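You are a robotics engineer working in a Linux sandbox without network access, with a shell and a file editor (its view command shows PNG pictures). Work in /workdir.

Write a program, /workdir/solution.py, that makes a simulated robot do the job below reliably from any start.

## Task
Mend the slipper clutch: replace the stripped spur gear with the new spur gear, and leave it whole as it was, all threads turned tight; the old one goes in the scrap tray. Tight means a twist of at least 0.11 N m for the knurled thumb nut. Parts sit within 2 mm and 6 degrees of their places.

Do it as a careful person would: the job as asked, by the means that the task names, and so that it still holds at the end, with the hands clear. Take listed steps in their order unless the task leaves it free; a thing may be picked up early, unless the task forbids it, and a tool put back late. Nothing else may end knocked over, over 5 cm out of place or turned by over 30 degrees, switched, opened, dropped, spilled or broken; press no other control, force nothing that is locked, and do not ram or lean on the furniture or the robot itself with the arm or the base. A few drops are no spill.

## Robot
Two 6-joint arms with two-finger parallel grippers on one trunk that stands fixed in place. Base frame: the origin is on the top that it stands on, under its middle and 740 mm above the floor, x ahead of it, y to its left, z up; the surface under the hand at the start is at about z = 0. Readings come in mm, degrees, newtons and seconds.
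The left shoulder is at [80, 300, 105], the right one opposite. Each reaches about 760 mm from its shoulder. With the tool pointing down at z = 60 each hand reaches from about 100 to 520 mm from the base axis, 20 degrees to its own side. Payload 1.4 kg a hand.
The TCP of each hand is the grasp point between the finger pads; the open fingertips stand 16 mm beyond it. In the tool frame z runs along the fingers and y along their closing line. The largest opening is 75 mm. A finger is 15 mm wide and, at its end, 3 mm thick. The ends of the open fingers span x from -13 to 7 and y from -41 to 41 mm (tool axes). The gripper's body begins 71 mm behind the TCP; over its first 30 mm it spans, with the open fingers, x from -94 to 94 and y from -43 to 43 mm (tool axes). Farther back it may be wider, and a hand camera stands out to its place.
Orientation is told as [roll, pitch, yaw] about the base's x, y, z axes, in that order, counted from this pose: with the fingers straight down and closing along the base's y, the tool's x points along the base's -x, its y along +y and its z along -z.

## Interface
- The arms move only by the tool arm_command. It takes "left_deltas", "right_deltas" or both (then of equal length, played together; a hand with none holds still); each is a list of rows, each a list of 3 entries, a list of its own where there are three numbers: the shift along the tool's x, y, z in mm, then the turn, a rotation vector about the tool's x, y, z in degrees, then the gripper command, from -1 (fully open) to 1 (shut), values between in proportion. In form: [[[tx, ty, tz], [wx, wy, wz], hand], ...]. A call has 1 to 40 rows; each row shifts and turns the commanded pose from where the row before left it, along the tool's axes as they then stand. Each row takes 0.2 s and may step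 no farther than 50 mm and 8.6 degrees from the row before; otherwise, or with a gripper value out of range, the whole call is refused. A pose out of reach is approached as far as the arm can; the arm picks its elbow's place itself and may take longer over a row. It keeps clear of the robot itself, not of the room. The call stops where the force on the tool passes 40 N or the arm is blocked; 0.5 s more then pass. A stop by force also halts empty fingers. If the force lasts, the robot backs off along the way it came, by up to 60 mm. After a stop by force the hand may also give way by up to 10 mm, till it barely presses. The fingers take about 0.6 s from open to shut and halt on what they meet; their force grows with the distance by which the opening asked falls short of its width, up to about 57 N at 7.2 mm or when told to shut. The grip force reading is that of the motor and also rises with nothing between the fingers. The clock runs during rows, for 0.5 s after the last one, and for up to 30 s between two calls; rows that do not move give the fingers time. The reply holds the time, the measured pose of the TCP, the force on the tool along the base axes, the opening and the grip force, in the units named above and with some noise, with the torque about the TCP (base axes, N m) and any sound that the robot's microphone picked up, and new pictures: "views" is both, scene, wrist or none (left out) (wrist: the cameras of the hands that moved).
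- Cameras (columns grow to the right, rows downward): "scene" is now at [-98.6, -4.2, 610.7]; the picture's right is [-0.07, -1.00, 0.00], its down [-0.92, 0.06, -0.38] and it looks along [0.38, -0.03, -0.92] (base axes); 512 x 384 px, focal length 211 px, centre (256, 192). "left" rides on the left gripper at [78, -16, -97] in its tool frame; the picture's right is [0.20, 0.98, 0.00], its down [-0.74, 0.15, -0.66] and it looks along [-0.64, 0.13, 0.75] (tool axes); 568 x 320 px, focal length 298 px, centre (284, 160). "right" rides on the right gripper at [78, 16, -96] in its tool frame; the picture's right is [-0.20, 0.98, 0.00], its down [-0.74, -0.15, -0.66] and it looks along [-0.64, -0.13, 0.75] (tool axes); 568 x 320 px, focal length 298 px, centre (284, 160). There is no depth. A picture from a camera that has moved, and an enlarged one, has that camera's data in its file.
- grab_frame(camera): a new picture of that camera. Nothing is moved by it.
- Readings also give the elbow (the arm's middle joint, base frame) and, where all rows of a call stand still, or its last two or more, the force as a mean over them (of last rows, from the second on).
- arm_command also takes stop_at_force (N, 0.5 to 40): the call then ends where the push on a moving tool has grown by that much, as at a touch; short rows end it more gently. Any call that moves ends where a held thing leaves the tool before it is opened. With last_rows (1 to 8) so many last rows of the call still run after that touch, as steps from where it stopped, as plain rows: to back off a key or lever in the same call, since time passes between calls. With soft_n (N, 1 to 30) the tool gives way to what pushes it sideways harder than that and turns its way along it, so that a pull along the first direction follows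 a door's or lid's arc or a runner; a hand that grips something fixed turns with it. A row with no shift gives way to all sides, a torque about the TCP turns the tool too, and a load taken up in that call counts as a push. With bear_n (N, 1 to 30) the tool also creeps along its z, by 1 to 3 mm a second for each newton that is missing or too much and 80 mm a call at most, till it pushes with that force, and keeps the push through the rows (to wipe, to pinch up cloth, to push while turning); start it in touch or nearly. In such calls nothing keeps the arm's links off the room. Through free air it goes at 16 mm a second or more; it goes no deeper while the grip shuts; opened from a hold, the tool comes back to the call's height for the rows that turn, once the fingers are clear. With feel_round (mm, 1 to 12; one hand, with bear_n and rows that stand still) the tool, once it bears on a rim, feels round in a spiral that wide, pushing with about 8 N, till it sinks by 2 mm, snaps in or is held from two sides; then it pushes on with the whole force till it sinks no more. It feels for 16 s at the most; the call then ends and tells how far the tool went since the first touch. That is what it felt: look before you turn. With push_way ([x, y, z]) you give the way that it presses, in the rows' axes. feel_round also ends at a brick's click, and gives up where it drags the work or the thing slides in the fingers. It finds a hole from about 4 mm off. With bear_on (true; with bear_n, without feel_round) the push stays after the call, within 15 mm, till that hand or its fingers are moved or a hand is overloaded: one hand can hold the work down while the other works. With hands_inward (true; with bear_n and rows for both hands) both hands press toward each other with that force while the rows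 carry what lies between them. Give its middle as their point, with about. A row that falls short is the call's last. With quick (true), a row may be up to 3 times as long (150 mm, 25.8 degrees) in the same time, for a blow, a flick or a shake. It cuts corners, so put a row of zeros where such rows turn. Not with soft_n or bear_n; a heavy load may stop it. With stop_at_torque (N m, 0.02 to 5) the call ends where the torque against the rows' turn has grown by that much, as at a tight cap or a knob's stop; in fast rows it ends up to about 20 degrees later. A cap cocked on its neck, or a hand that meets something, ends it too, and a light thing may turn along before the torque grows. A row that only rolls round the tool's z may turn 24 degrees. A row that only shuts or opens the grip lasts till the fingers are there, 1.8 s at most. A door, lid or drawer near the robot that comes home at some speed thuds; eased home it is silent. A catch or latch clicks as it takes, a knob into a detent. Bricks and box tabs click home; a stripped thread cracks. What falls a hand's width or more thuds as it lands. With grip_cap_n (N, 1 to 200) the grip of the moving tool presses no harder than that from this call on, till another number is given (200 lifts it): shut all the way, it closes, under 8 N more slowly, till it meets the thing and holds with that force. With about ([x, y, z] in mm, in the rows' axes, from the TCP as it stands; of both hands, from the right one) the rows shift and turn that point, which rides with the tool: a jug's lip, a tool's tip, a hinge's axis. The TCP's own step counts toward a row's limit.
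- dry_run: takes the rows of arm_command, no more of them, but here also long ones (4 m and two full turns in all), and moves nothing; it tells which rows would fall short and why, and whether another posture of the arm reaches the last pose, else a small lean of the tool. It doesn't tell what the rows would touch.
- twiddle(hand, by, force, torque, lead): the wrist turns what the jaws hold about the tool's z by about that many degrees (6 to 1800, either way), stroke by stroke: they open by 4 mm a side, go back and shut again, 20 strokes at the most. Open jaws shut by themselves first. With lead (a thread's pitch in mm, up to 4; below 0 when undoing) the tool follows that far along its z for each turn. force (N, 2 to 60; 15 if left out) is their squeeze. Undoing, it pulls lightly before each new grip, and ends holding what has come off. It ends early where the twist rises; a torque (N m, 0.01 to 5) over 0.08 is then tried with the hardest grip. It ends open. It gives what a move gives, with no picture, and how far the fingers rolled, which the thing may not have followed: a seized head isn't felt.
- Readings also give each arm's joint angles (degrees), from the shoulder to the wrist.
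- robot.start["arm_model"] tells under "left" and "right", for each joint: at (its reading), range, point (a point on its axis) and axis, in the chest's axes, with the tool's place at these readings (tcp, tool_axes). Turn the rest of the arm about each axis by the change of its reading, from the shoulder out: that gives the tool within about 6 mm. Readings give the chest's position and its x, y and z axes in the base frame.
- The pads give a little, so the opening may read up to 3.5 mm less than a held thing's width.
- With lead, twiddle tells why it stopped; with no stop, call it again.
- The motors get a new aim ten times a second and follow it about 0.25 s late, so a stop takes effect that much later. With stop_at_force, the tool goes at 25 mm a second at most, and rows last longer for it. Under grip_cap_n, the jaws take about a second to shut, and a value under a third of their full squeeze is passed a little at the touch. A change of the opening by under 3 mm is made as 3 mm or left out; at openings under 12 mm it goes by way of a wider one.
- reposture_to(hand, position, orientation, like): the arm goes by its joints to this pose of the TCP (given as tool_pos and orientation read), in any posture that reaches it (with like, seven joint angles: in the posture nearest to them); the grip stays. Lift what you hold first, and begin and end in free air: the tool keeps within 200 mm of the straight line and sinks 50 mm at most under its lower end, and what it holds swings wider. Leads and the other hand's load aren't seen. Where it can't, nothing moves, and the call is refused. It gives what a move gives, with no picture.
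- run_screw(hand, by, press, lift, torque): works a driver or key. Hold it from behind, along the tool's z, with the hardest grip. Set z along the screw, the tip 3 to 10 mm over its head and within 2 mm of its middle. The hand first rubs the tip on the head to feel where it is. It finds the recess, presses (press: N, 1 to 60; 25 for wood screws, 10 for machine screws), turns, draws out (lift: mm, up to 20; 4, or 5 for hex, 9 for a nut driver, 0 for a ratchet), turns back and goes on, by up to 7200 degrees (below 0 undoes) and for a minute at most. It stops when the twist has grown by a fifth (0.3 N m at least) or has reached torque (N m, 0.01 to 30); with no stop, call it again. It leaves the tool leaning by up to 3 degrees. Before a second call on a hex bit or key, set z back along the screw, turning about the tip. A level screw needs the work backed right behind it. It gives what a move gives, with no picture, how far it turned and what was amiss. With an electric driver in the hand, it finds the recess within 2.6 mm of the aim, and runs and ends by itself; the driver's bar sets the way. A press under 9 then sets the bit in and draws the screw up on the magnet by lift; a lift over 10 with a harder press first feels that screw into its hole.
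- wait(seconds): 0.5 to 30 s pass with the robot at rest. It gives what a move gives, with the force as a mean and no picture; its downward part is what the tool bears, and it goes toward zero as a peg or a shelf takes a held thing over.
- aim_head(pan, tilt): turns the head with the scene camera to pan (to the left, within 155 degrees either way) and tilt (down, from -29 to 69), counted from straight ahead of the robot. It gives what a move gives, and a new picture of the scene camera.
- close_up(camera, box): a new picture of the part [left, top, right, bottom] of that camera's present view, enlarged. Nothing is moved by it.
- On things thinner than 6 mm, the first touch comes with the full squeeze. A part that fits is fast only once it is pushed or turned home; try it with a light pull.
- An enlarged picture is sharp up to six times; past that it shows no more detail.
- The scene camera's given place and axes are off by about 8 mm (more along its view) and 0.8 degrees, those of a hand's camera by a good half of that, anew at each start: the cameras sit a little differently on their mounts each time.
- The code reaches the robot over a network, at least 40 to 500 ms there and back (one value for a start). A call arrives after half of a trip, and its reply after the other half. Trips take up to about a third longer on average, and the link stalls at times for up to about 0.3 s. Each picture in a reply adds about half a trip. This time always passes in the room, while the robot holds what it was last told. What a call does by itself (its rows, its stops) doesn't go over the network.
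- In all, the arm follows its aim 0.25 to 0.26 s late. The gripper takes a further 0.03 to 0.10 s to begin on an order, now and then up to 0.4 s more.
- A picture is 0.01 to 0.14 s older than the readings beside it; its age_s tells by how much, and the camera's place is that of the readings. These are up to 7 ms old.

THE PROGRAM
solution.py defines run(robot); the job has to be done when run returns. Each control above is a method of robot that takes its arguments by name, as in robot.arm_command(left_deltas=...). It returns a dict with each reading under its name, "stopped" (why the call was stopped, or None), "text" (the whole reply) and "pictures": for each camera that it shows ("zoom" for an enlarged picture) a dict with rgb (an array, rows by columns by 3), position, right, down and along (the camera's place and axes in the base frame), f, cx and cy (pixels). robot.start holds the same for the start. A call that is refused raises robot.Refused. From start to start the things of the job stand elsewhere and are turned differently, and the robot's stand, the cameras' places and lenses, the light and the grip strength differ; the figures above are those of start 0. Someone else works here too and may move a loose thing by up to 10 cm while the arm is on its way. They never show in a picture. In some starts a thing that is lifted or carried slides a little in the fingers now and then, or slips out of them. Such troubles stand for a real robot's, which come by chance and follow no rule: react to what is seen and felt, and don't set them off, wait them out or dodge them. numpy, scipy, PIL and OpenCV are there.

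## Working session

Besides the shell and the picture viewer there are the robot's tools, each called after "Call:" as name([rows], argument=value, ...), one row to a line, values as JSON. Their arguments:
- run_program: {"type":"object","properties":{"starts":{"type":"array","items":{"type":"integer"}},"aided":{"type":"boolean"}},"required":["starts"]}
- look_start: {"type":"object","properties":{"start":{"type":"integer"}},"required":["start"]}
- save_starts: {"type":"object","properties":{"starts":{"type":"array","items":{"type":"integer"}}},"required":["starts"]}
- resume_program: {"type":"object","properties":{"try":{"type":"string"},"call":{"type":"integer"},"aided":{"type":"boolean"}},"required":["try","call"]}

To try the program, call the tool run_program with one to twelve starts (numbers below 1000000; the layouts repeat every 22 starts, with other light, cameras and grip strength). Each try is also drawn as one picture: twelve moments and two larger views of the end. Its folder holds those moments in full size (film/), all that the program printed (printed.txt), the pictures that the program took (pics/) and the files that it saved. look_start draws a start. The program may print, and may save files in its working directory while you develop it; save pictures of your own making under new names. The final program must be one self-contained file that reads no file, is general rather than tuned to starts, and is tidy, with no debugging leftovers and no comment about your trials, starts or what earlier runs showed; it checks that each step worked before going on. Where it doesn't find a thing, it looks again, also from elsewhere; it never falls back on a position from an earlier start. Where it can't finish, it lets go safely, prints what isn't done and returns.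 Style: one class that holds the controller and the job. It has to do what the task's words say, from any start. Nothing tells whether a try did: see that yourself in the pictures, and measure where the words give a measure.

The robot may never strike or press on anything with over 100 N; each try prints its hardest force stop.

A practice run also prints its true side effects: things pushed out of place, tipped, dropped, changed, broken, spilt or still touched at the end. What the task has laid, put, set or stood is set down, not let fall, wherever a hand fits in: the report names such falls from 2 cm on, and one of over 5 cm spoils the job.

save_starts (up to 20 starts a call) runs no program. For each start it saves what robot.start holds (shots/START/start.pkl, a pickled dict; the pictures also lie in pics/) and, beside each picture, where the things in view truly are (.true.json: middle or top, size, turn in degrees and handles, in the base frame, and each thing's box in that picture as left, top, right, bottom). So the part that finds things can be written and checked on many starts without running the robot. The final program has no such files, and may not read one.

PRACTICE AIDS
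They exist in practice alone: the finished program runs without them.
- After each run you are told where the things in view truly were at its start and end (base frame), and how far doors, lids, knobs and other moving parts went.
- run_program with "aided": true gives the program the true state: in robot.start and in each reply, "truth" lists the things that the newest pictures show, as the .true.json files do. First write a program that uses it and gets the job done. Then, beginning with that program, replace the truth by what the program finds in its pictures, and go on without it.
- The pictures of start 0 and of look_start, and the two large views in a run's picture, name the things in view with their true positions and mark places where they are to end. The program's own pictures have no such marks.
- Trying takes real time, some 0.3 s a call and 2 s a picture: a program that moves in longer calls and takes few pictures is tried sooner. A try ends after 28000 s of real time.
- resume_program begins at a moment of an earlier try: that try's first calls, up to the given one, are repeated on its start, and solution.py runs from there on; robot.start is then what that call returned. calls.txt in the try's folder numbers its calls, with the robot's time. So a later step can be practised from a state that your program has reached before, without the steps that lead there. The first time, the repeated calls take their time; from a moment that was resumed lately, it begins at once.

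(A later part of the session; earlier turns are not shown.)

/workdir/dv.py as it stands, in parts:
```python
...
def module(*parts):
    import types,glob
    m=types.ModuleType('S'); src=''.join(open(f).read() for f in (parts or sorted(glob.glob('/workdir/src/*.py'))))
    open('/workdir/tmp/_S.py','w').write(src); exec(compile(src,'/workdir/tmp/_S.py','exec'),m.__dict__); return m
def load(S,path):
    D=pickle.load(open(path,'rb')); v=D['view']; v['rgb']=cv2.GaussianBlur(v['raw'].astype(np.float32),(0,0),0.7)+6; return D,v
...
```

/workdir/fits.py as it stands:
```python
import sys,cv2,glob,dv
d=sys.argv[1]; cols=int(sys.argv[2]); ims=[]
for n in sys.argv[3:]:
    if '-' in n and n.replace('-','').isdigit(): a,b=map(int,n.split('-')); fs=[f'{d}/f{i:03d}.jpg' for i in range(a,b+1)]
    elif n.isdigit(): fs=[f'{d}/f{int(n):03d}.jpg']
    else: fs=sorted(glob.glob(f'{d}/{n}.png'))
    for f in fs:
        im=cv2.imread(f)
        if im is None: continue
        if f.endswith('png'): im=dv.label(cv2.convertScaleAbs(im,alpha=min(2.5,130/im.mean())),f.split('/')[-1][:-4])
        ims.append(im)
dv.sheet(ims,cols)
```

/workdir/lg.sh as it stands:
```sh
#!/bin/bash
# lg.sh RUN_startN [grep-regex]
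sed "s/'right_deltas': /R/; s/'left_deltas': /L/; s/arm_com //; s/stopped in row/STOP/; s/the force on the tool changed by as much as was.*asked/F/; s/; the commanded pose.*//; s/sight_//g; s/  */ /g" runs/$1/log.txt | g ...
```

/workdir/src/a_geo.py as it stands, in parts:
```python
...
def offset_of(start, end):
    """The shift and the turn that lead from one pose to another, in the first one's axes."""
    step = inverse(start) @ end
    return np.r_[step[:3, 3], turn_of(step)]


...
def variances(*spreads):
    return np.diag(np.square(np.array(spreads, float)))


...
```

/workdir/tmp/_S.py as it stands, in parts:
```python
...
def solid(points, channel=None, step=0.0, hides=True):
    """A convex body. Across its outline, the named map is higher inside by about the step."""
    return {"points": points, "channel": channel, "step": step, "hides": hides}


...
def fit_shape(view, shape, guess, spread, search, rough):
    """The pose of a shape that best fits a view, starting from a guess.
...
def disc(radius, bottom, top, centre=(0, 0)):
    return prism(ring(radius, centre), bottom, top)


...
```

Call:
run_program(starts=[0,1,4,11])

```text
start 0: the program ran to its end; ended at 358 s after 179 calls; force stops 0; side effects: none; picture: runs/023_start0/film.png
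truly, at the start (base frame, mm): new spur gear middle [407.0, 239.0, 24.0], turned -129.0 degrees; gear cover middle [182.0, -2.0, 92.0], turned -135.0 degrees; scrap tray top [7.0, -148.0, 4.0], turned -135.0 degrees; peg block middle [374.0, 199.0, 13.0], turned -129.0 degrees; leaflet middle [465.0, -81.0, 133.0], turned -146.0 degrees; scrap tray middle [7.0, -148.0, 13.0], turned -135.0 degrees; duct tape middle [99.0, -587.0, 24.0], turned -135.0 degrees
truly, at the end (base frame, mm): new spur gear middle [407.0, 239.0, 24.0], turned -129.0 degrees; slipper plate middle [321.0, 334.0, 6.0], turned -41.0 degrees; gear cover middle [225.0, 183.0, 29.0], turned -36.0 degrees; stripped spur gear middle [187.0, 4.0, 76.0], turned -135.0 degrees; scrap tray top [7.0, -148.0, 4.0], turned -135.0 degrees; peg block middle [374.0, 199.0, 13.0], turned -129.0 degrees; leaflet middle [465.0, -81.0, 133.0], turned -146.0 degrees; scrap tray middle [7.0, -148.0, 13.0], turned -135.0 degrees; duct tape middle [99.0, -587.0, 24.0], turned -135.0 degrees
FAILED the slipper plate slipped out of the fingers call 179

start 1: the program ran to its end; ended at 389 s after 196 calls; force stops 0; side effects: sl worn is still touched; picture: runs/023_start1/film.png
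truly, at the start (base frame, mm): new spur gear middle [60.0, -106.0, 24.0], turned -39.0 degrees; gear cover middle [320.0, -136.0, 92.0], turned -45.0 degrees; scrap tray top [467.0, -311.0, 4.0], turned -45.0 degrees; scrap tray middle [467.0, -311.0, 13.0], turned -45.0 degrees; leaflet middle [509.0, 35.0, 133.0], turned -48.0 degrees; peg block middle [101.0, -139.0, 13.0], turned -39.0 degrees
truly, at the end (base frame, mm): new spur gear middle [60.0, -106.0, 24.0], turned -39.0 degrees; slipper plate middle [118.0, 4.0, 6.0], turned 2.0 degrees; knurled thumb nut middle [179.0, -44.0, 5.0], turned -80.0 degrees; gear cover middle [260.0, -278.0, 29.0], turned 6.0 degrees; stripped spur gear middle [467.0, -312.0, 9.0], turned -32.0 degrees; scrap tray top [467.0, -311.0, 4.0], turned -45.0 degrees; scrap tray middle [467.0, -311.0, 13.0], turned -45.0 degrees; leaflet middle [509.0, 35.0, 133.0], turned -48.0 degrees; peg block middle [101.0, -139.0, 13.0], turned -39.0 degrees; duct tape middle [905.0, -219.0, 24.0], turned -45.0 degrees
FAILED the stripped gear found no footing call 196

start 4: the program ran to its end; ended at 463 s after 251 calls; force stops 0; side effects: none; picture: runs/023_start4/film.png
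truly, at the start (base frame, mm): new spur gear middle [143.0, 166.0, 24.0], turned -83.0 degrees; gear cover middle [284.0, -101.0, 92.0], turned -45.0 degrees; scrap tray top [431.0, -276.0, 4.0], turned -45.0 degrees; scrap tray middle [431.0, -276.0, 13.0], turned -45.0 degrees; leaflet middle [551.0, -6.0, 133.0], turned -38.0 degrees; peg block middle [150.0, 114.0, 13.0], turned -83.0 degrees
truly, at the end (base frame, mm): new spur gear middle [143.0, 166.0, 24.0], turned -83.0 degrees; slipper plate middle [324.0, -344.0, 6.0], turned -97.0 degrees; peg block middle [150.0, 114.0, 13.0], turned -83.0 degrees; leaflet middle [551.0, -6.0, 133.0], turned -38.0 degrees
FAILED the hand met something on its way down call 251

start 11: the program ran to its end; ended at 310 s after 131 calls; force stops 0; side effects: none; picture: runs/023_start11/film.png
truly, at the start (base frame, mm): new spur gear middle [298.0, 213.0, 24.0], turned -172.0 degrees; gear cover middle [182.0, -2.0, 92.0], turned -135.0 degrees; scrap tray top [7.0, -148.0, 4.0], turned -135.0 degrees; peg block middle [246.0, 206.0, 13.0], turned -172.0 degrees; leaflet middle [424.0, -103.0, 133.0], turned -116.0 degrees; scrap tray middle [7.0, -148.0, 13.0], turned -135.0 degrees; duct tape middle [99.0, -587.0, 24.0], turned -135.0 degrees
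truly, at the end (base frame, mm): new spur gear middle [298.0, 213.0, 24.0], turned -172.0 degrees; slipper plate middle [187.0, 4.0, 86.0], turned -135.0 degrees; slipper spring middle [187.0, 4.0, 99.0], turned -135.0 degrees; knurled thumb nut middle [321.0, 133.0, 5.0], turned -160.0 degrees; gear cover middle [101.0, 124.0, 29.0], turned -82.0 degrees; stripped spur gear middle [187.0, 4.0, 76.0], turned -135.0 degrees; scrap tray top [7.0, -148.0, 4.0], turned -135.0 degrees; peg block middle [246.0, 206.0, 13.0], turned -172.0 degrees; leaflet middle [424.0, -103.0, 133.0], turned -116.0 degrees; scrap tray middle [7.0, -148.0, 13.0], turned -135.0 degrees; duct tape middle [99.0, -587.0, 24.0], turned -135.0 degrees
FAILED the thumb nut slipped out of the fingers call 131
```

```bash
cd /workdir; for s in 0 1 4 11; do echo == $s; W=190 ./lg.sh 023_start$s | tail -17; done
```

```text
== 0
[169 342s] {L9, 'stop_at_force': 5} [178.7, -8.9, 109.0] [1.0, -3.5, -68.8] F [-0.3, 1.1, -0.4] T [0.01, 0.01, -0.02] w 30.2 0.0 
[170 342s] f035 clutch share 0.89 moved [ 0.37 0.01 0.15 0.02 -0.04 -0.02] at [ 174.5 3.8 0.2 -135.6]
[171 344s] {L2, 'stop_at_force': 5} [179.2, -10.0, 106.5] [1.0, -3.7, -68.8] F [0.7, 0.9, 0.5] T [0.03, 0.04, -0.02] w 30.2 0.1 
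[172 344s] {L1} [179.6, -9.7, 105.8] [1.0, -3.7, -68.5] F [1.1, -3.9, 1.1] T [0.03, 0.0, -0.01] w 30.2 0.1 
[173 346s] {L6, 'grip_cap_n': 40} [180.2, -9.2, 105.5] [1.0, -3.6, -68.4] F [0.3, 2.2, 0.9] T [0.01, -0.04, 0.01] w 15.7 36.2 
[174 349s] {L10} [179.8, -9.6, 144.0] [1.1, -3.6, -68.5] F [-0.6, 1.8, -0.6] T [-0.03, -0.01, -0.04] w 15.7 36.3 
[175 349s] f036 held<take_off share 0.76 moved [-0.4 0.69 0.55 0.92 0.84 -0. ] at [-0.4 0.1 21.5 66.9]
[175 349s] f037 held<take_off share 0.76 moved [-0.38 0.65 0.62 0.94 1. -0. ] at [-0.4 0.1 21.4 66.9]
[175 349s] >>> lay_aside slipper plate
[175 349s] >>> map_table
[176 350s] aim_hea {'pan': 0, 'tilt': 62} [179.8, -9.7, 144.0] [1.1, -3.6, -68.5] F [-1.7, 1.5, -0.4] T [0.01, -0.02, -0.04] w 15.7 36.1 
[176 350s] <<< map_table True
[177 350s] dry_run {L16} []
[178 350s] dry_run {L29} ['every row is in reach']
[179 358s] {L28} [319.3, 347.4, 95.7] [-0.2, -3.3, 10.9] F [0.1, -1.0, 1.1] T [-0.01, 0.02, 0.02] w 0.0 36.0 STOP 27 (left hand): the held thing left the tool
[179 358s] !!! lay_aside the slipper plate slipped out of the fingers
[179 358s] !!! handle the slipper plate slipped out of the fingers
== 1
[185 372s] {R6, 'grip_cap_n': 40} [313.9, -126.6, 88.7] [3.0, 0.5, -15.2] F [0.8, -0.6, -0.3] T [-0.04, 0.01, 0.02] w 41.8 35.7 
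[186 375s] {R12} [314.8, -126.8, 135.3] [3.1, 0.4, -15.3] F [-1.7, -1.1, -1.0] T [0.01, -0.02, -0.02] w 41.8 35.0 
[187 375s] f039 held<take_off share 0.65 moved [-0.95 -0.35 0.03 0.33 -0.72 0. ] at [ 1.4 0. 16.8 30. ]
[187 375s] f040 held<take_off share 0.70 moved [-1.14 -0.45 0.64 -0.48 0.71 -0. ] at [ 1.8 0. 16.2 30. ]
[187 375s] >>> scrap stripped gear
[188 375s] dry_run {R23} ['every row is in reach']
[189 382s] {R27} [478.1, -304.7, 85.8] [2.8, -1.1, -1.3] F [2.7, -0.2, 1.6] T [0.01, 0.01, -0.01] w 41.8 35.2 
[190 382s] f041 home_in share 1.00 moved [-1.09 13.51 0.18 -0. 0.01 -1.57] at [ 459.1 -322.1 0.2 134.3]
[191 382s] f042 held<scrap share 0.69 moved [-0.02 -0.05 0.84 -0.17 0.85 0. ] at [ 1.5 0. 16. 30. ]
[191 382s] f043 held<scrap share 0.72 moved [-0.31 -0.14 1.21 -0.33 1.39 -0. ] at [ 1.9 0.1 15.6 30. ]
[192 384s] {R3} [470.7, -313.6, 26.4] [2.6, -1.4, -2.5] F [5.1, -0.6, -0.4] T [0.03, 0.02, 0.02] w 41.8 35.0 
[193 385s] {R6, 'stop_at_force': 5} [469.4, -313.0, 20.3] [2.6, -1.4, -2.5] F [-0.5, 0.2, 0.5] T [-0.04, -0.04, 0.03] w 41.8 34.9 STOP 5 (right hand): F
[194 386s] {R3, 'stop_at_force': 9} [469.1, -313.2, 20.5] [2.6, -1.5, -2.5] F [-2.4, -0.6, -1.1] T [-0.01, -0.02, -0.04] w 41.8 35.2 STOP 3 (right hand): F
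[195 388s] {R3, 'stop_at_force': 14} [468.5, -313.4, 20.3] [2.6, -1.5, -2.5] F [-2.9, 0.6, 0.1] T [-0.03, 0.05, 0.02] w 41.8 35.4 STOP 3 (right hand): F
[196 389s] {R3, 'stop_at_force': 14} [468.8, -313.4, 20.2] [2.6, -1.4, -2.5] F [-3.7, -0.5, 0.0] T [0.0, 0.03, 0.0] w 41.8 34.7 STOP 3 (right hand): F
[196 389s] !!! scrap the stripped gear found no footing
[196 389s] !!! handle the stripped gear found no footing
== 4
[237 430s] dry_run {R21} ['right hand would fall short: row 20, 21 (row 20: the arm would meet the other arm; short by 30.0 mm and 4.0 degrees; no clear posture reaches the last pose from he
[238 430s] dry_run {R23} ['right hand would fall short: row 22, 23 (row 22: the arm would meet the other arm; short by 12.0 mm and 1.0 degrees; no clear posture reaches the last pose from he
[239 430s] dry_run {R21} ['right hand would fall short: row 20, 21 (row 20: the arm would meet the other arm; short by 18.0 mm and 2.0 degrees; no clear posture reaches the last pose from he
[240 430s] dry_run {R38} ['right hand would fall short: row 38 (row 38: the arm would meet the other arm; short by 12.0 mm and 0.0 degrees; no clear posture reaches the last pose from here; 
[241 430s] dry_run {R21} ['right hand would fall short: row 21 (row 21: the arm would meet the other arm; short by 4.0 mm and 0.0 degrees; no clear posture reaches the last pose from here; i
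[242 430s] dry_run {R38} ['right hand would fall short: row 38 (row 38: the arm would meet the other arm; short by 23.0 mm and 0.0 degrees; no clear posture reaches the last pose from here; 
[243 430s] dry_run {R22} ['every row is in reach']
[244 453s] {R40} [154.4, 175.0, 118.9] [2.6, -28.6, 29.2] F [-4.0, 1.8, 13.1] T [0.5, -0.94, 0.18] w 60.9 1.0 
[245 454s] {R1} [159.3, 187.1, 106.7] [4.9, -32.2, 27.5] F [-4.6, -3.2, 21.1] T [0.85, -1.24, 0.09] w 60.9 0.5 
[246 454s] f047 home_in share 0.79 moved [-7.43 -0.57 1.13 -0. -0.04 0.2 ] at [133.2 165.8 20.2 0.2]
[247 455s] {R1} [161.6, 203.3, 92.3] [8.8, -35.9, 24.5] F [-3.5, -4.1, 29.5] T [1.19, -1.13, 0.05] w 60.9 0.6 
[248 456s] {R2, 'stop_at_force': 5} [167.1, 218.4, 101.8] [13.5, -39.5, 20.2] F [-1.2, -2.6, 4.8] T [0.18, -0.31, -0.04] w 60.9 0.7 STOP 2 (right hand): F (hand on the other arm)
[249 457s] {R2, 'stop_at_force': 9} [169.0, 222.5, 99.1] [14.5, -40.3, 19.5] F [-2.9, -3.4, 10.9] T [0.45, -0.43, -0.09] w 60.9 0.0 
[250 460s] {R12, 'stop_at_force': 14} [170.2, 223.4, 96.8] [14.1, -40.3, 19.5] F [-1.3, -1.3, 3.3] T [0.1, -0.16, -0.06] w 60.9 0.0 STOP 11 (right hand): F (hand on the other arm)
[251 463s] {R12, 'stop_at_force': 14} [168.0, 218.9, 90.3] [12.3, -39.0, 20.9] F [-0.2, -3.3, -1.1] T [0.03, -0.03, -0.04] w 60.9 0.0 STOP 9 (right hand): F (hand on the other arm)
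[251 463s] !!! pick_up the hand met something on its way down
[251 463s] !!! handle the hand met something on its way down
== 11
[123 290s] {L25} [177.2, -15.2, 135.6] [4.7, 1.2, -170.9] F [-0.2, -2.3, 0.3] T [0.0, 0.04, -0.04] w 29.6 0.0 
[124 292s] {L6, 'grip_cap_n': 40} [177.4, -15.6, 136.2] [4.5, 1.2, -170.7] F [-0.3, 1.9, -0.3] T [-0.11, -0.05, -0.04] w 18.7 38.2 
[125 299s] {L29} [181.8, -11.0, 134.3] [-4.6, -1.4, 29.0] F [1.6, -0.9, 0.0] T [0.03, -0.04, -0.03] w 18.7 37.9 
[125 299s] >>> nut_is_loose
[126 300s] {L1} [182.1, -11.7, 139.1] [-4.8, -1.3, 29.0] F [-1.4, 0.5, -1.7] T [0.0, -0.05, 0.01] w 18.7 38.0 
[126 300s] <<< nut_is_loose True
[127 301s] {L2} [182.1, -11.1, 143.7] [-4.8, -1.3, 29.1] F [0.4, 1.2, -1.6] T [-0.01, 0.02, 0.03] w 18.7 37.4 
[128 301s] f019 held<take_off share 0.93 moved [-0.3 0.62 -0.07 0.5 -0.12 0. ] at [ 0.6 0.2 19.1 -34.5]
[128 301s] f020 held<take_off share 0.97 moved [-0.39 0.65 0.06 0.99 -0.21 0. ] at [ 0.8 0.2 19. -34.5]
[128 301s] >>> lay_aside thumb nut
[128 301s] >>> map_table
[129 302s] aim_hea {'pan': 0, 'tilt': 62} [182.1, -11.1, 143.8] [-4.8, -1.3, 29.1] F [-0.4, 0.4, -0.1] T [0.01, -0.05, 0.0] w 18.7 38.3 
[129 302s] <<< map_table True
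[130 302s] dry_run {L23} ['every row is in reach']
[131 310s] {L30} [320.1, 123.6, 47.1] [0.7, -5.0, -36.4] F [1.8, -1.0, 0.4] T [0.0, 0.03, -0.03] w 0.0 12.4 STOP 30 (left hand): the held thing left the tool
[131 310s] !!! lay_aside the thumb nut slipped out of the fingers
[131 310s] !!! handle the thumb nut slipped out of the fingers
```

View /workdir/runs/023_start0/film.png

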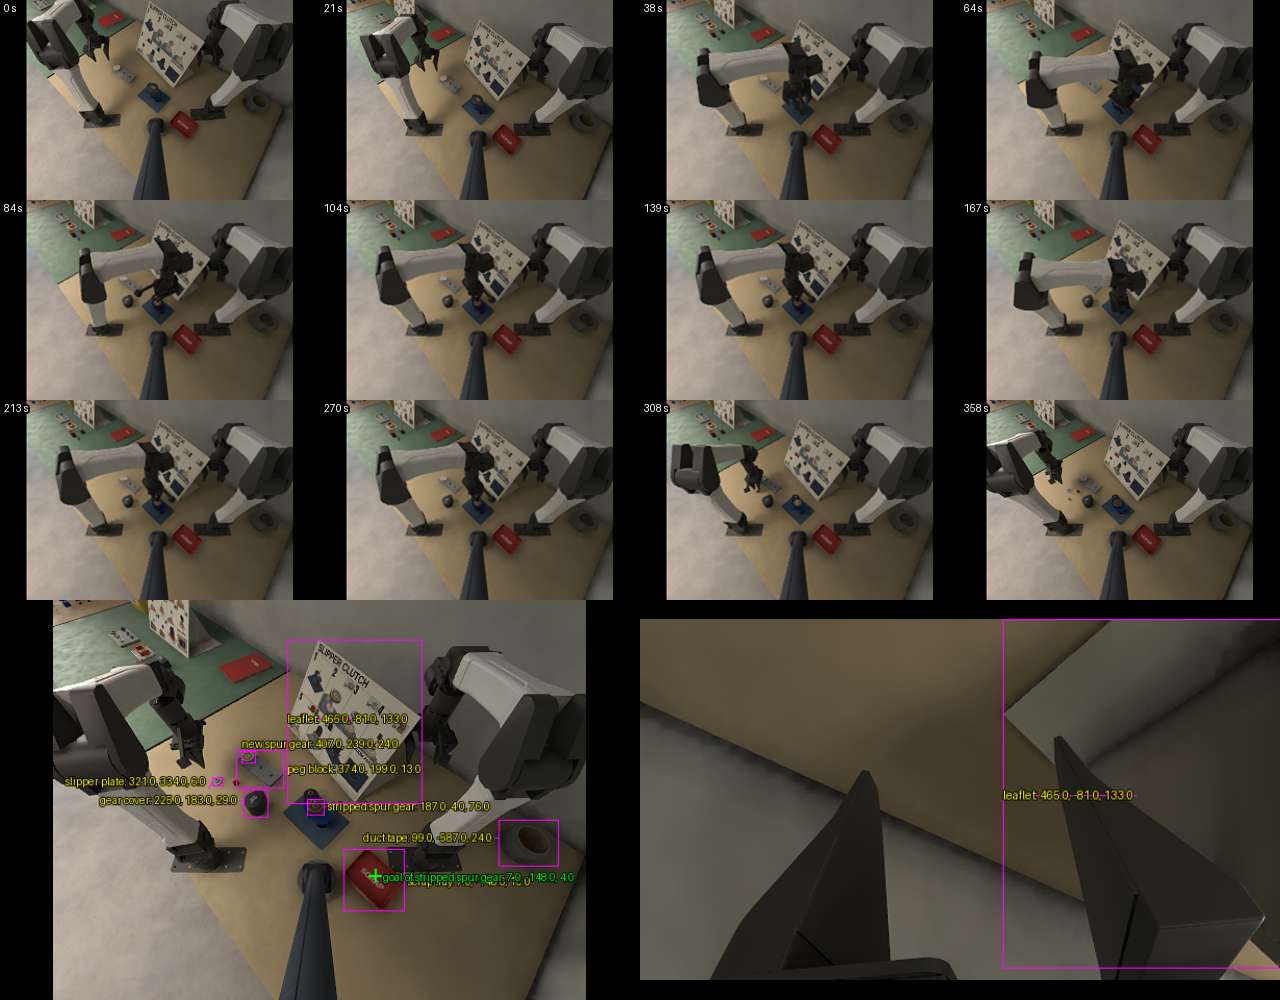

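View /workdir/runs/023_start4/film.png

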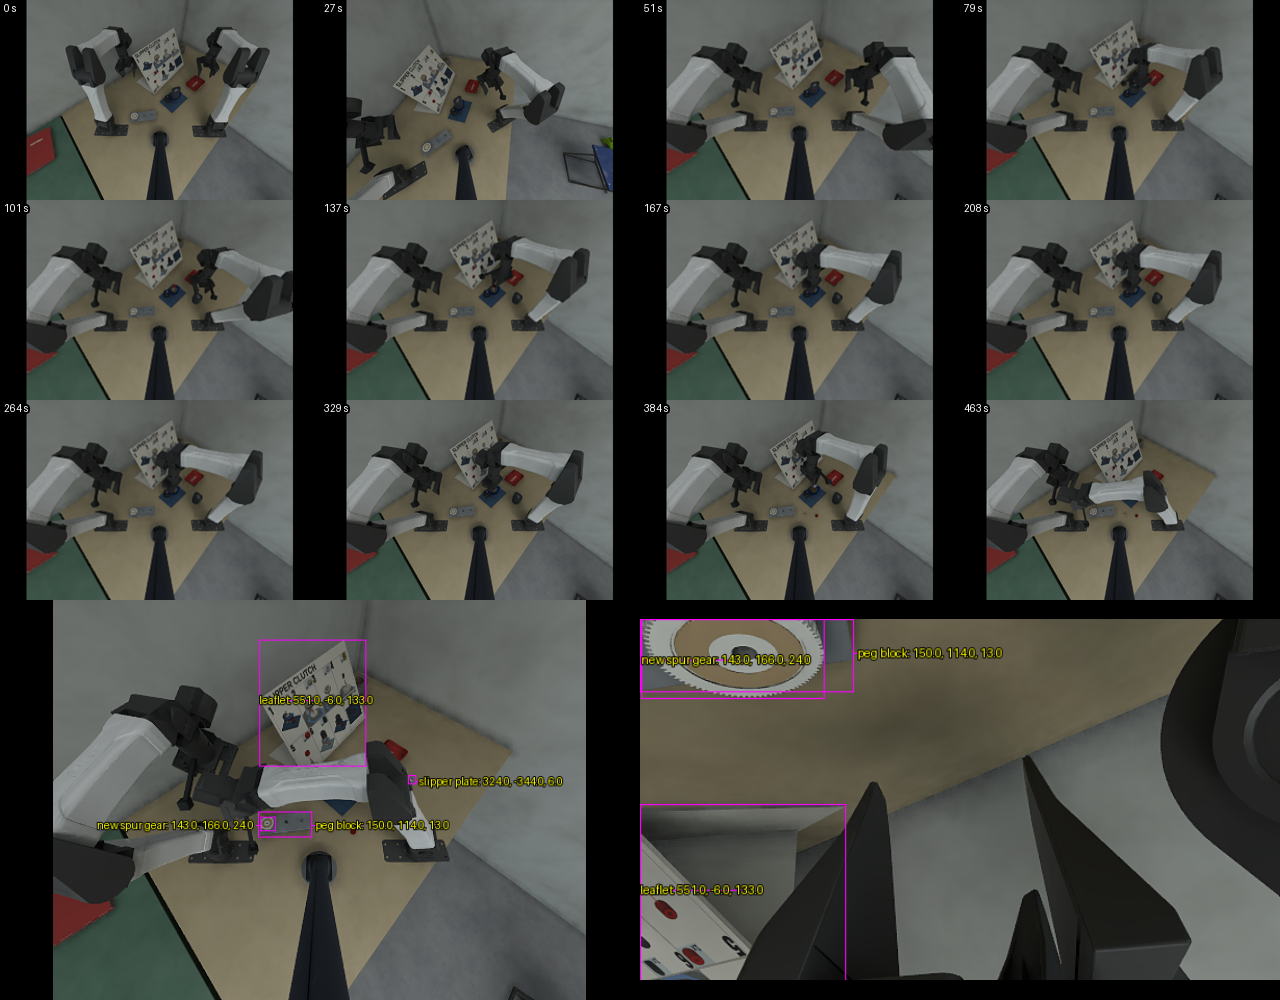

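```bash
cd /workdir && cat lay.py | head -30; python3 lay.py
```

```text
import json,numpy as np
def truth(s):
    t=json.load(open(f'shots/{s}/pics/000_scene.true.json'))
    return {x['name']:x for x in t['things'] if 'centre' in x}
if __name__=='__main__':
  for s in range(22):
    T=truth(s); c=np.array(T['gear cover']['centre'][:2]); g=np.array(T['new spur gear']['centre'][:2]); b=np.array(T['peg block']['centre'][:2])
    tr=np.array(T['scrap tray']['centre'][:2]) if 'scrap tray' in T else np.array([7,-148])
    L=T['leaflet']; a=np.radians(L['yaw']); n=np.array([-np.sin(a),np.cos(a)])
    out=f'{s:2d} leaf {abs((c-np.array(L["centre"][:2]))@n)-96:.0f} '
    for h,B in (('R',np.array([60,-300])),('L',np.array([60,300]))):
        out+=h+' '+' '.join(f'{nm}{np.linalg.norm(p-B):4.0f}/{np.degrees(np.arctan2(*(p-B)[::-1])):4.0f}' for nm,p in (('c',c),('t',tr),('g',g),('p1',b),('p2',2*b-g)))+' | '
    print(out)
 0 leaf 128 R c 322/  68 t 161/ 109 g 641/  57 p1 590/  58 p2 538/  59 | L c 326/ -68 t 451/ -97 g 352/ -10 p1 330/ -18 p2 314/ -27 | 
 1 leaf 159 R c 307/  32 t 407/  -2 g 194/  90 p1 166/  76 p2 152/  57 | L c 508/ -59 t 734/ -56 g 406/ -90 p1 441/ -85 p2 479/ -80 | 
 2 leaf 137 R c 276/  20 t 415/ -11 g 330/  68 p1 286/  63 p2 244/  56 | L c 570/ -63 t 794/ -59 g 317/ -67 p1 368/ -69 p2 420/ -71 | 
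 3 leaf 121 R c 322/  24 t 444/  -6 g 332/  82 p1 312/  73 p2 299/  64 | L c 556/ -58 t 783/ -56 g 275/ -80 p1 314/ -74 p2 356/ -68 | 
 4 leaf 143 R c 300/  42 t 372/   4 g 473/  80 p1 424/  78 p2 375/  75 | L c 459/ -61 t 685/ -57 g 158/ -58 p1 207/ -64 p2 257/ -68 | 
 5 leaf 96 R c 322/  68 t 161/ 109 g 553/  79 p1 506/  82 p2 461/  85 | L c 326/ -68 t 451/ -97 g 119/ -28 p1 124/ -53 p2 147/ -73 | 
 6 leaf 179 R c 258/  30 t 374/  -7 g 365/  80 p1 344/  72 p2 330/  64 | L c 522/ -65 t 745/ -60 g 248/ -75 p1 291/ -69 p2 337/ -65 | 
 7 leaf 127 R c 322/  24 t 444/  -6 g 346/  71 p1 305/  65 p2 268/  58 | L c 556/ -58 t 783/ -56 g 295/ -68 p1 347/ -68 p2 399/ -69 | 
 8 leaf 117 R c 322/  24 t 444/  -6 g 179/  82 p1 144/  69 p2 121/  49 | L c 556/ -58 t 783/ -56 g 424/ -87 p1 469/ -84 p2 515/ -81 | 
 9 leaf 187 R c 322/  24 t 444/  -6 g 234/  73 p1 190/  66 p2 151/  54 | L c 556/ -58 t 783/ -56 g 382/ -80 p1 434/ -80 p2 486/ -79 | 
10 leaf 102 R c 322/  24 t 444/  -6 g 146/  54 p1 130/  34 p2 134/  12 | L c 556/ -58 t 783/ -56 g 488/ -80 p1 538/ -78 p2 588/ -77 | 
11 leaf 166 R c 322/  68 t 161/ 109 g 566/  65 p1 539/  70 p2 517/  75 | L c 326/ -68 t 451/ -97 g 253/ -20 p1 208/ -27 p2 168/ -37 | 
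12 leaf 178 R c 276/  20 t 415/ -11 g 174/  91 p1 149/  75 p2 139/  55 | L c 570/ -63 t 794/ -59 g 426/ -91 p1 458/ -85 p2 493/ -81 | 
13 leaf 179 R c 276/  20 t 415/ -11 g 364/  70 p1 321/  65 p2 282/  58 | L c 570/ -63 t 794/ -59 g 288/ -64 p1 339/ -66 p2 391/ -67 | 
14 leaf 140 R c 322/  24 t 444/  -6 g 357/  71 p1 343/  63 p2 338/  54 | L c 556/ -58 t 783/ -56 g 288/ -66 p1 335/ -62 p2 383/ -59 | 
15 leaf 189 R c 322/  24 t 444/  -6 g 369/  72 p1 369/  64 p2 375/  56 | L c 556/ -58 t 783/ -56 g 276/ -65 p1 316/ -59 p2 359/ -54 | 
16 leaf 187 R c 322/  68 t 161/ 109 g 607/  54 p1 555/  54 p2 502/  53 | L c 326/ -68 t 451/ -97 g 369/ -17 p1 361/ -25 p2 360/ -33 | 
17 leaf 134 R c 322/  24 t 444/  -6 g 159/  75 p1 129/  59 p2 115/  35 | L c 556/ -58 t 783/ -56 g 448/ -85 p1 495/ -82 p2 542/ -80 | 
18 leaf 152 R c 322/  68 t 161/ 109 g 601/  65 p1 562/  68 p2 525/  72 | L c 326/ -68 t 451/ -97 g 264/ -12 p1 225/ -21 p2 193/ -32 | 
19 leaf 189 R c 258/  30 t 374/  -7 g 383/  79 p1 359/  71 p2 342/  63 | L c 522/ -65 t 745/ -60 g 237/ -71 p1 284/ -66 p2 333/ -62 | 
20 leaf 203 R c 322/  24 t 444/  -6 g 155/  56 p1 129/  37 p2 122/  13 | L c 556/ -58 t 783/ -56 g 480/ -80 p1 532/ -79 p2 584/ -78 | 
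21 leaf 101 R c 322/  68 t 161/ 109 g 549/  80 p1 497/  80 p2 444/  80 | L c 326/ -68 t 451/ -97 g 111/ -32 p1 141/ -52 p2 182/ -64 | 
```

```bash
cd /workdir && python3 -c "
import json
t=json.load(open('shots/0/pics/000_scene.true.json'))
print(t.keys())
for x in t['things'][:3]: print(x)
"; ls runs/023_start11 runs/023_start11/film | head -80 | tr '\n' ' '; python3 fits.py runs/023_start1 3 38-43
```

```text
dict_keys(['time_s', 'things'])
{'name': 'new spur gear', 'centre': [407.0, 239.0, 24.0], 'size': [43.0, 43.0, 8.0], 'yaw': -129.0, 'tilt': 0, 'foot_top_z': [20.0, 28.0], 'box': [167, 125, 181, 137]}
{'name': 'gear cover', 'centre': [182.0, -2.0, 92.0], 'size': [68.0, 53.0, 58.0], 'yaw': -135.0, 'tilt': 0, 'foot_top_z': [63.0, 121.0], 'box': [233, 159, 256, 187]}
{'name': 'scrap tray', 'top': [7.0, -148.0, 4.0], 'size': [124.0, 94.0], 'yaw': -135.0}
runs/023_start11: calls.txt ck_24_g_cover.pkl ck_42_g_nut.pkl f001.jpg f001.pkl f002.jpg f002.pkl f003.jpg f003.pkl f004.jpg f004.pkl f005.jpg f005.pkl f006.jpg f006.pkl f007.jpg f007.pkl f008.jpg f008.pkl f009.jpg f009.pkl f010.jpg f010.pkl f011.jpg f011.pkl f012.jpg f012.pkl f013.jpg f013.pkl f014.jpg f014.pkl f015.jpg f015.pkl f016.jpg f016.pkl f017.jpg f017.pkl f018.jpg f018.pkl f019.jpg f019.pkl f020.jpg f020.pkl film film.png log.txt map1.png map129.png map35.png map4.png map7.png pics printed.txt solution.py  runs/023_start11/film: 00_0s.png 01_19s.png 02_33s.png 03_57s.png 04_71s.png 05_87s.png 06_124s.png 07_152s.png 08_184s.png 09_222s.png 10_271s.png 11_310s.png 
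```

View /workdir/tmp/a.png

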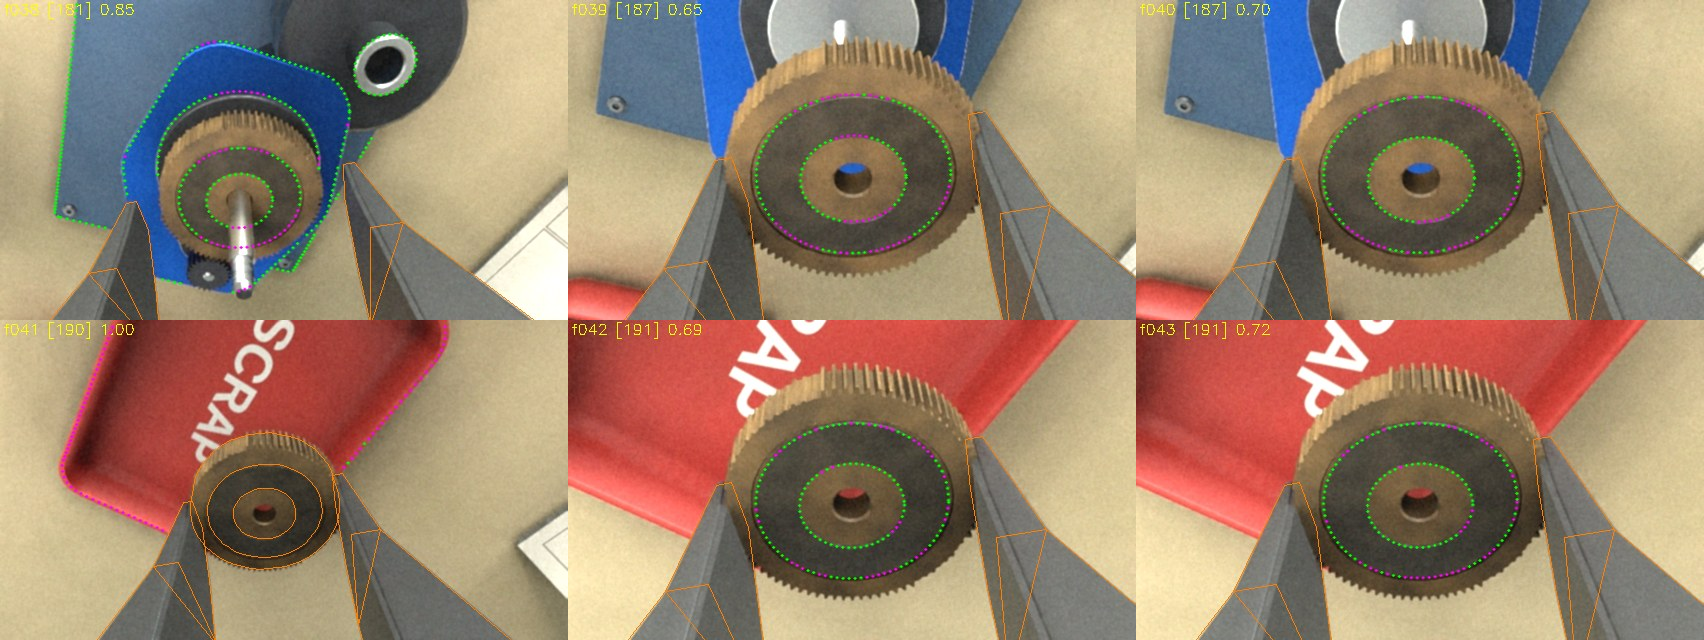

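```bash
cd /workdir && cat > t19.py <<'E'
import dv,numpy as np,glob
S=dv.module()
for f,step in (('runs/023_start1/f039.pkl',.15),('runs/023_start1/f042.pkl',.15),('runs/023_start4/f047.pkl',-.15)):
    D,v=dv.load(S,f); print(f,D['guess'][:3,3].round(1))
    if 'start1' in f: D0,_=dv.load(S,'runs/023_start1/f039.pkl'); guess=D0['guess']
    else: guess=D['place']
    for ro in (16.5,16.8,17,17.2):
        row=''
        for ri in (8.6,8.8,9,9.2):
            sh=[S.solid(S.disc(21.5,0,8)),S.solid(S.disc(ro,8.2,8.2),'blue',step,False),S.solid(S.disc(ri,8.2,8.2),'blue',-step,False)]
            p,s,_=S.fit_shape(v,sh,guess,S.variances(3,3,3,4,4,.01),4,0)
            row+=' | %.2f %s'%(s,S.offset_of(guess,p)[[0,2,4]].round(1))
        print(ro,row)
E
python3 t19.py; ls runs/023_start1/ck*
```

```text
runs/023_start1/f039.pkl [ 0.5 -0.1 16.9]
16.5  | 0.69 [-0.7  0.5 -2.8] | 0.84 [-0.8  0.7 -2.7] | 0.73 [-0.6  0.6 -2.9] | 0.49 [-0.8  0.3 -1.8]
16.8  | 0.60 [ 0.6 -1.1 -3. ] | 0.65 [ 0.  -1.5 -0.5] | 0.79 [ 0.4 -1.  -2.5] | 0.75 [ 0.6 -1.3 -2.9]
17  | 0.53 [ 1.4 -2.3 -3. ] | 0.65 [ 1.3 -2.3 -2.8] | 0.82 [ 1.3 -2.2 -2.8] | 0.72 [ 0.8 -2.5  0.2]
17.2  | 0.55 [ 2.1 -3.4 -2.7] | 0.60 [ 2.1 -3.4 -2.9] | 0.73 [ 2.1 -3.5 -2.8] | 0.77 [ 1.9 -3.3 -2.3]
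runs/023_start1/f042.pkl [ 1.4  0.  16.8]
16.5  | 0.57 [-0.9  1.  -0.7] | 0.71 [-0.7  0.6 -2.9] | 0.68 [-1.3  1.1  0.4] | 0.70 [-1.   0.4  0.6]
16.8  | 0.54 [ 0.8 -1.7 -3.4] | 0.63 [ 0.7 -1.3 -3.5] | 0.74 [ 0.3 -1.  -2.5] | 0.70 [-0.2 -0.7  0.7]
17  | 0.43 [ 1.6 -2.6 -3.4] | 0.59 [ 1.6 -2.7 -3.6] | 0.68 [ 1.4 -2.3 -3.1] | 0.69 [ 1.  -2.  -1.9]
17.2  | 0.49 [ 1.7 -2.7 -0.4] | 0.49 [ 2.3 -3.7 -3.2] | 0.65 [ 2.2 -3.5 -3.2] | 0.72 [ 1.9 -3.3 -2.4]
runs/023_start4/f047.pkl [140.6 166.4  19.1]
16.5  | 0.93 [-0.1  0.3  2.7] | 0.90 [-0.5  0.5  1.5] | 0.86 [-1.6  1.4  0.4] | 0.74 [-0.8  0.4 -1.6]
16.8  | 0.93 [ 2.  -1.8  3.8] | 0.89 [ 1.3 -1.4  2.5] | 0.89 [ 0.8 -1.1  1.2] | 0.86 [-0.5  0.1  0.2]
17  | 0.88 [ 1.7 -1.6  4.7] | 0.91 [ 2.2 -2.2  3.6] | 0.90 [ 1.8 -2.1  2.1] | 0.82 [ 0.9 -1.4  0.7]
17.2  | 0.79 [ 2.3 -2.1  5.6] | 0.84 [ 1.9 -1.9  4.7] | 0.86 [ 2.5 -2.8  2.9] | 0.88 [ 2.2 -2.7  1.9]
runs/023_start1/ck_139_g_spring.pkl
runs/023_start1/ck_158_g_plate.pkl
runs/023_start1/ck_176_g_gear.pkl
runs/023_start1/ck_27_g_cover.pkl
runs/023_start1/ck_47_g_nut.pkl
```

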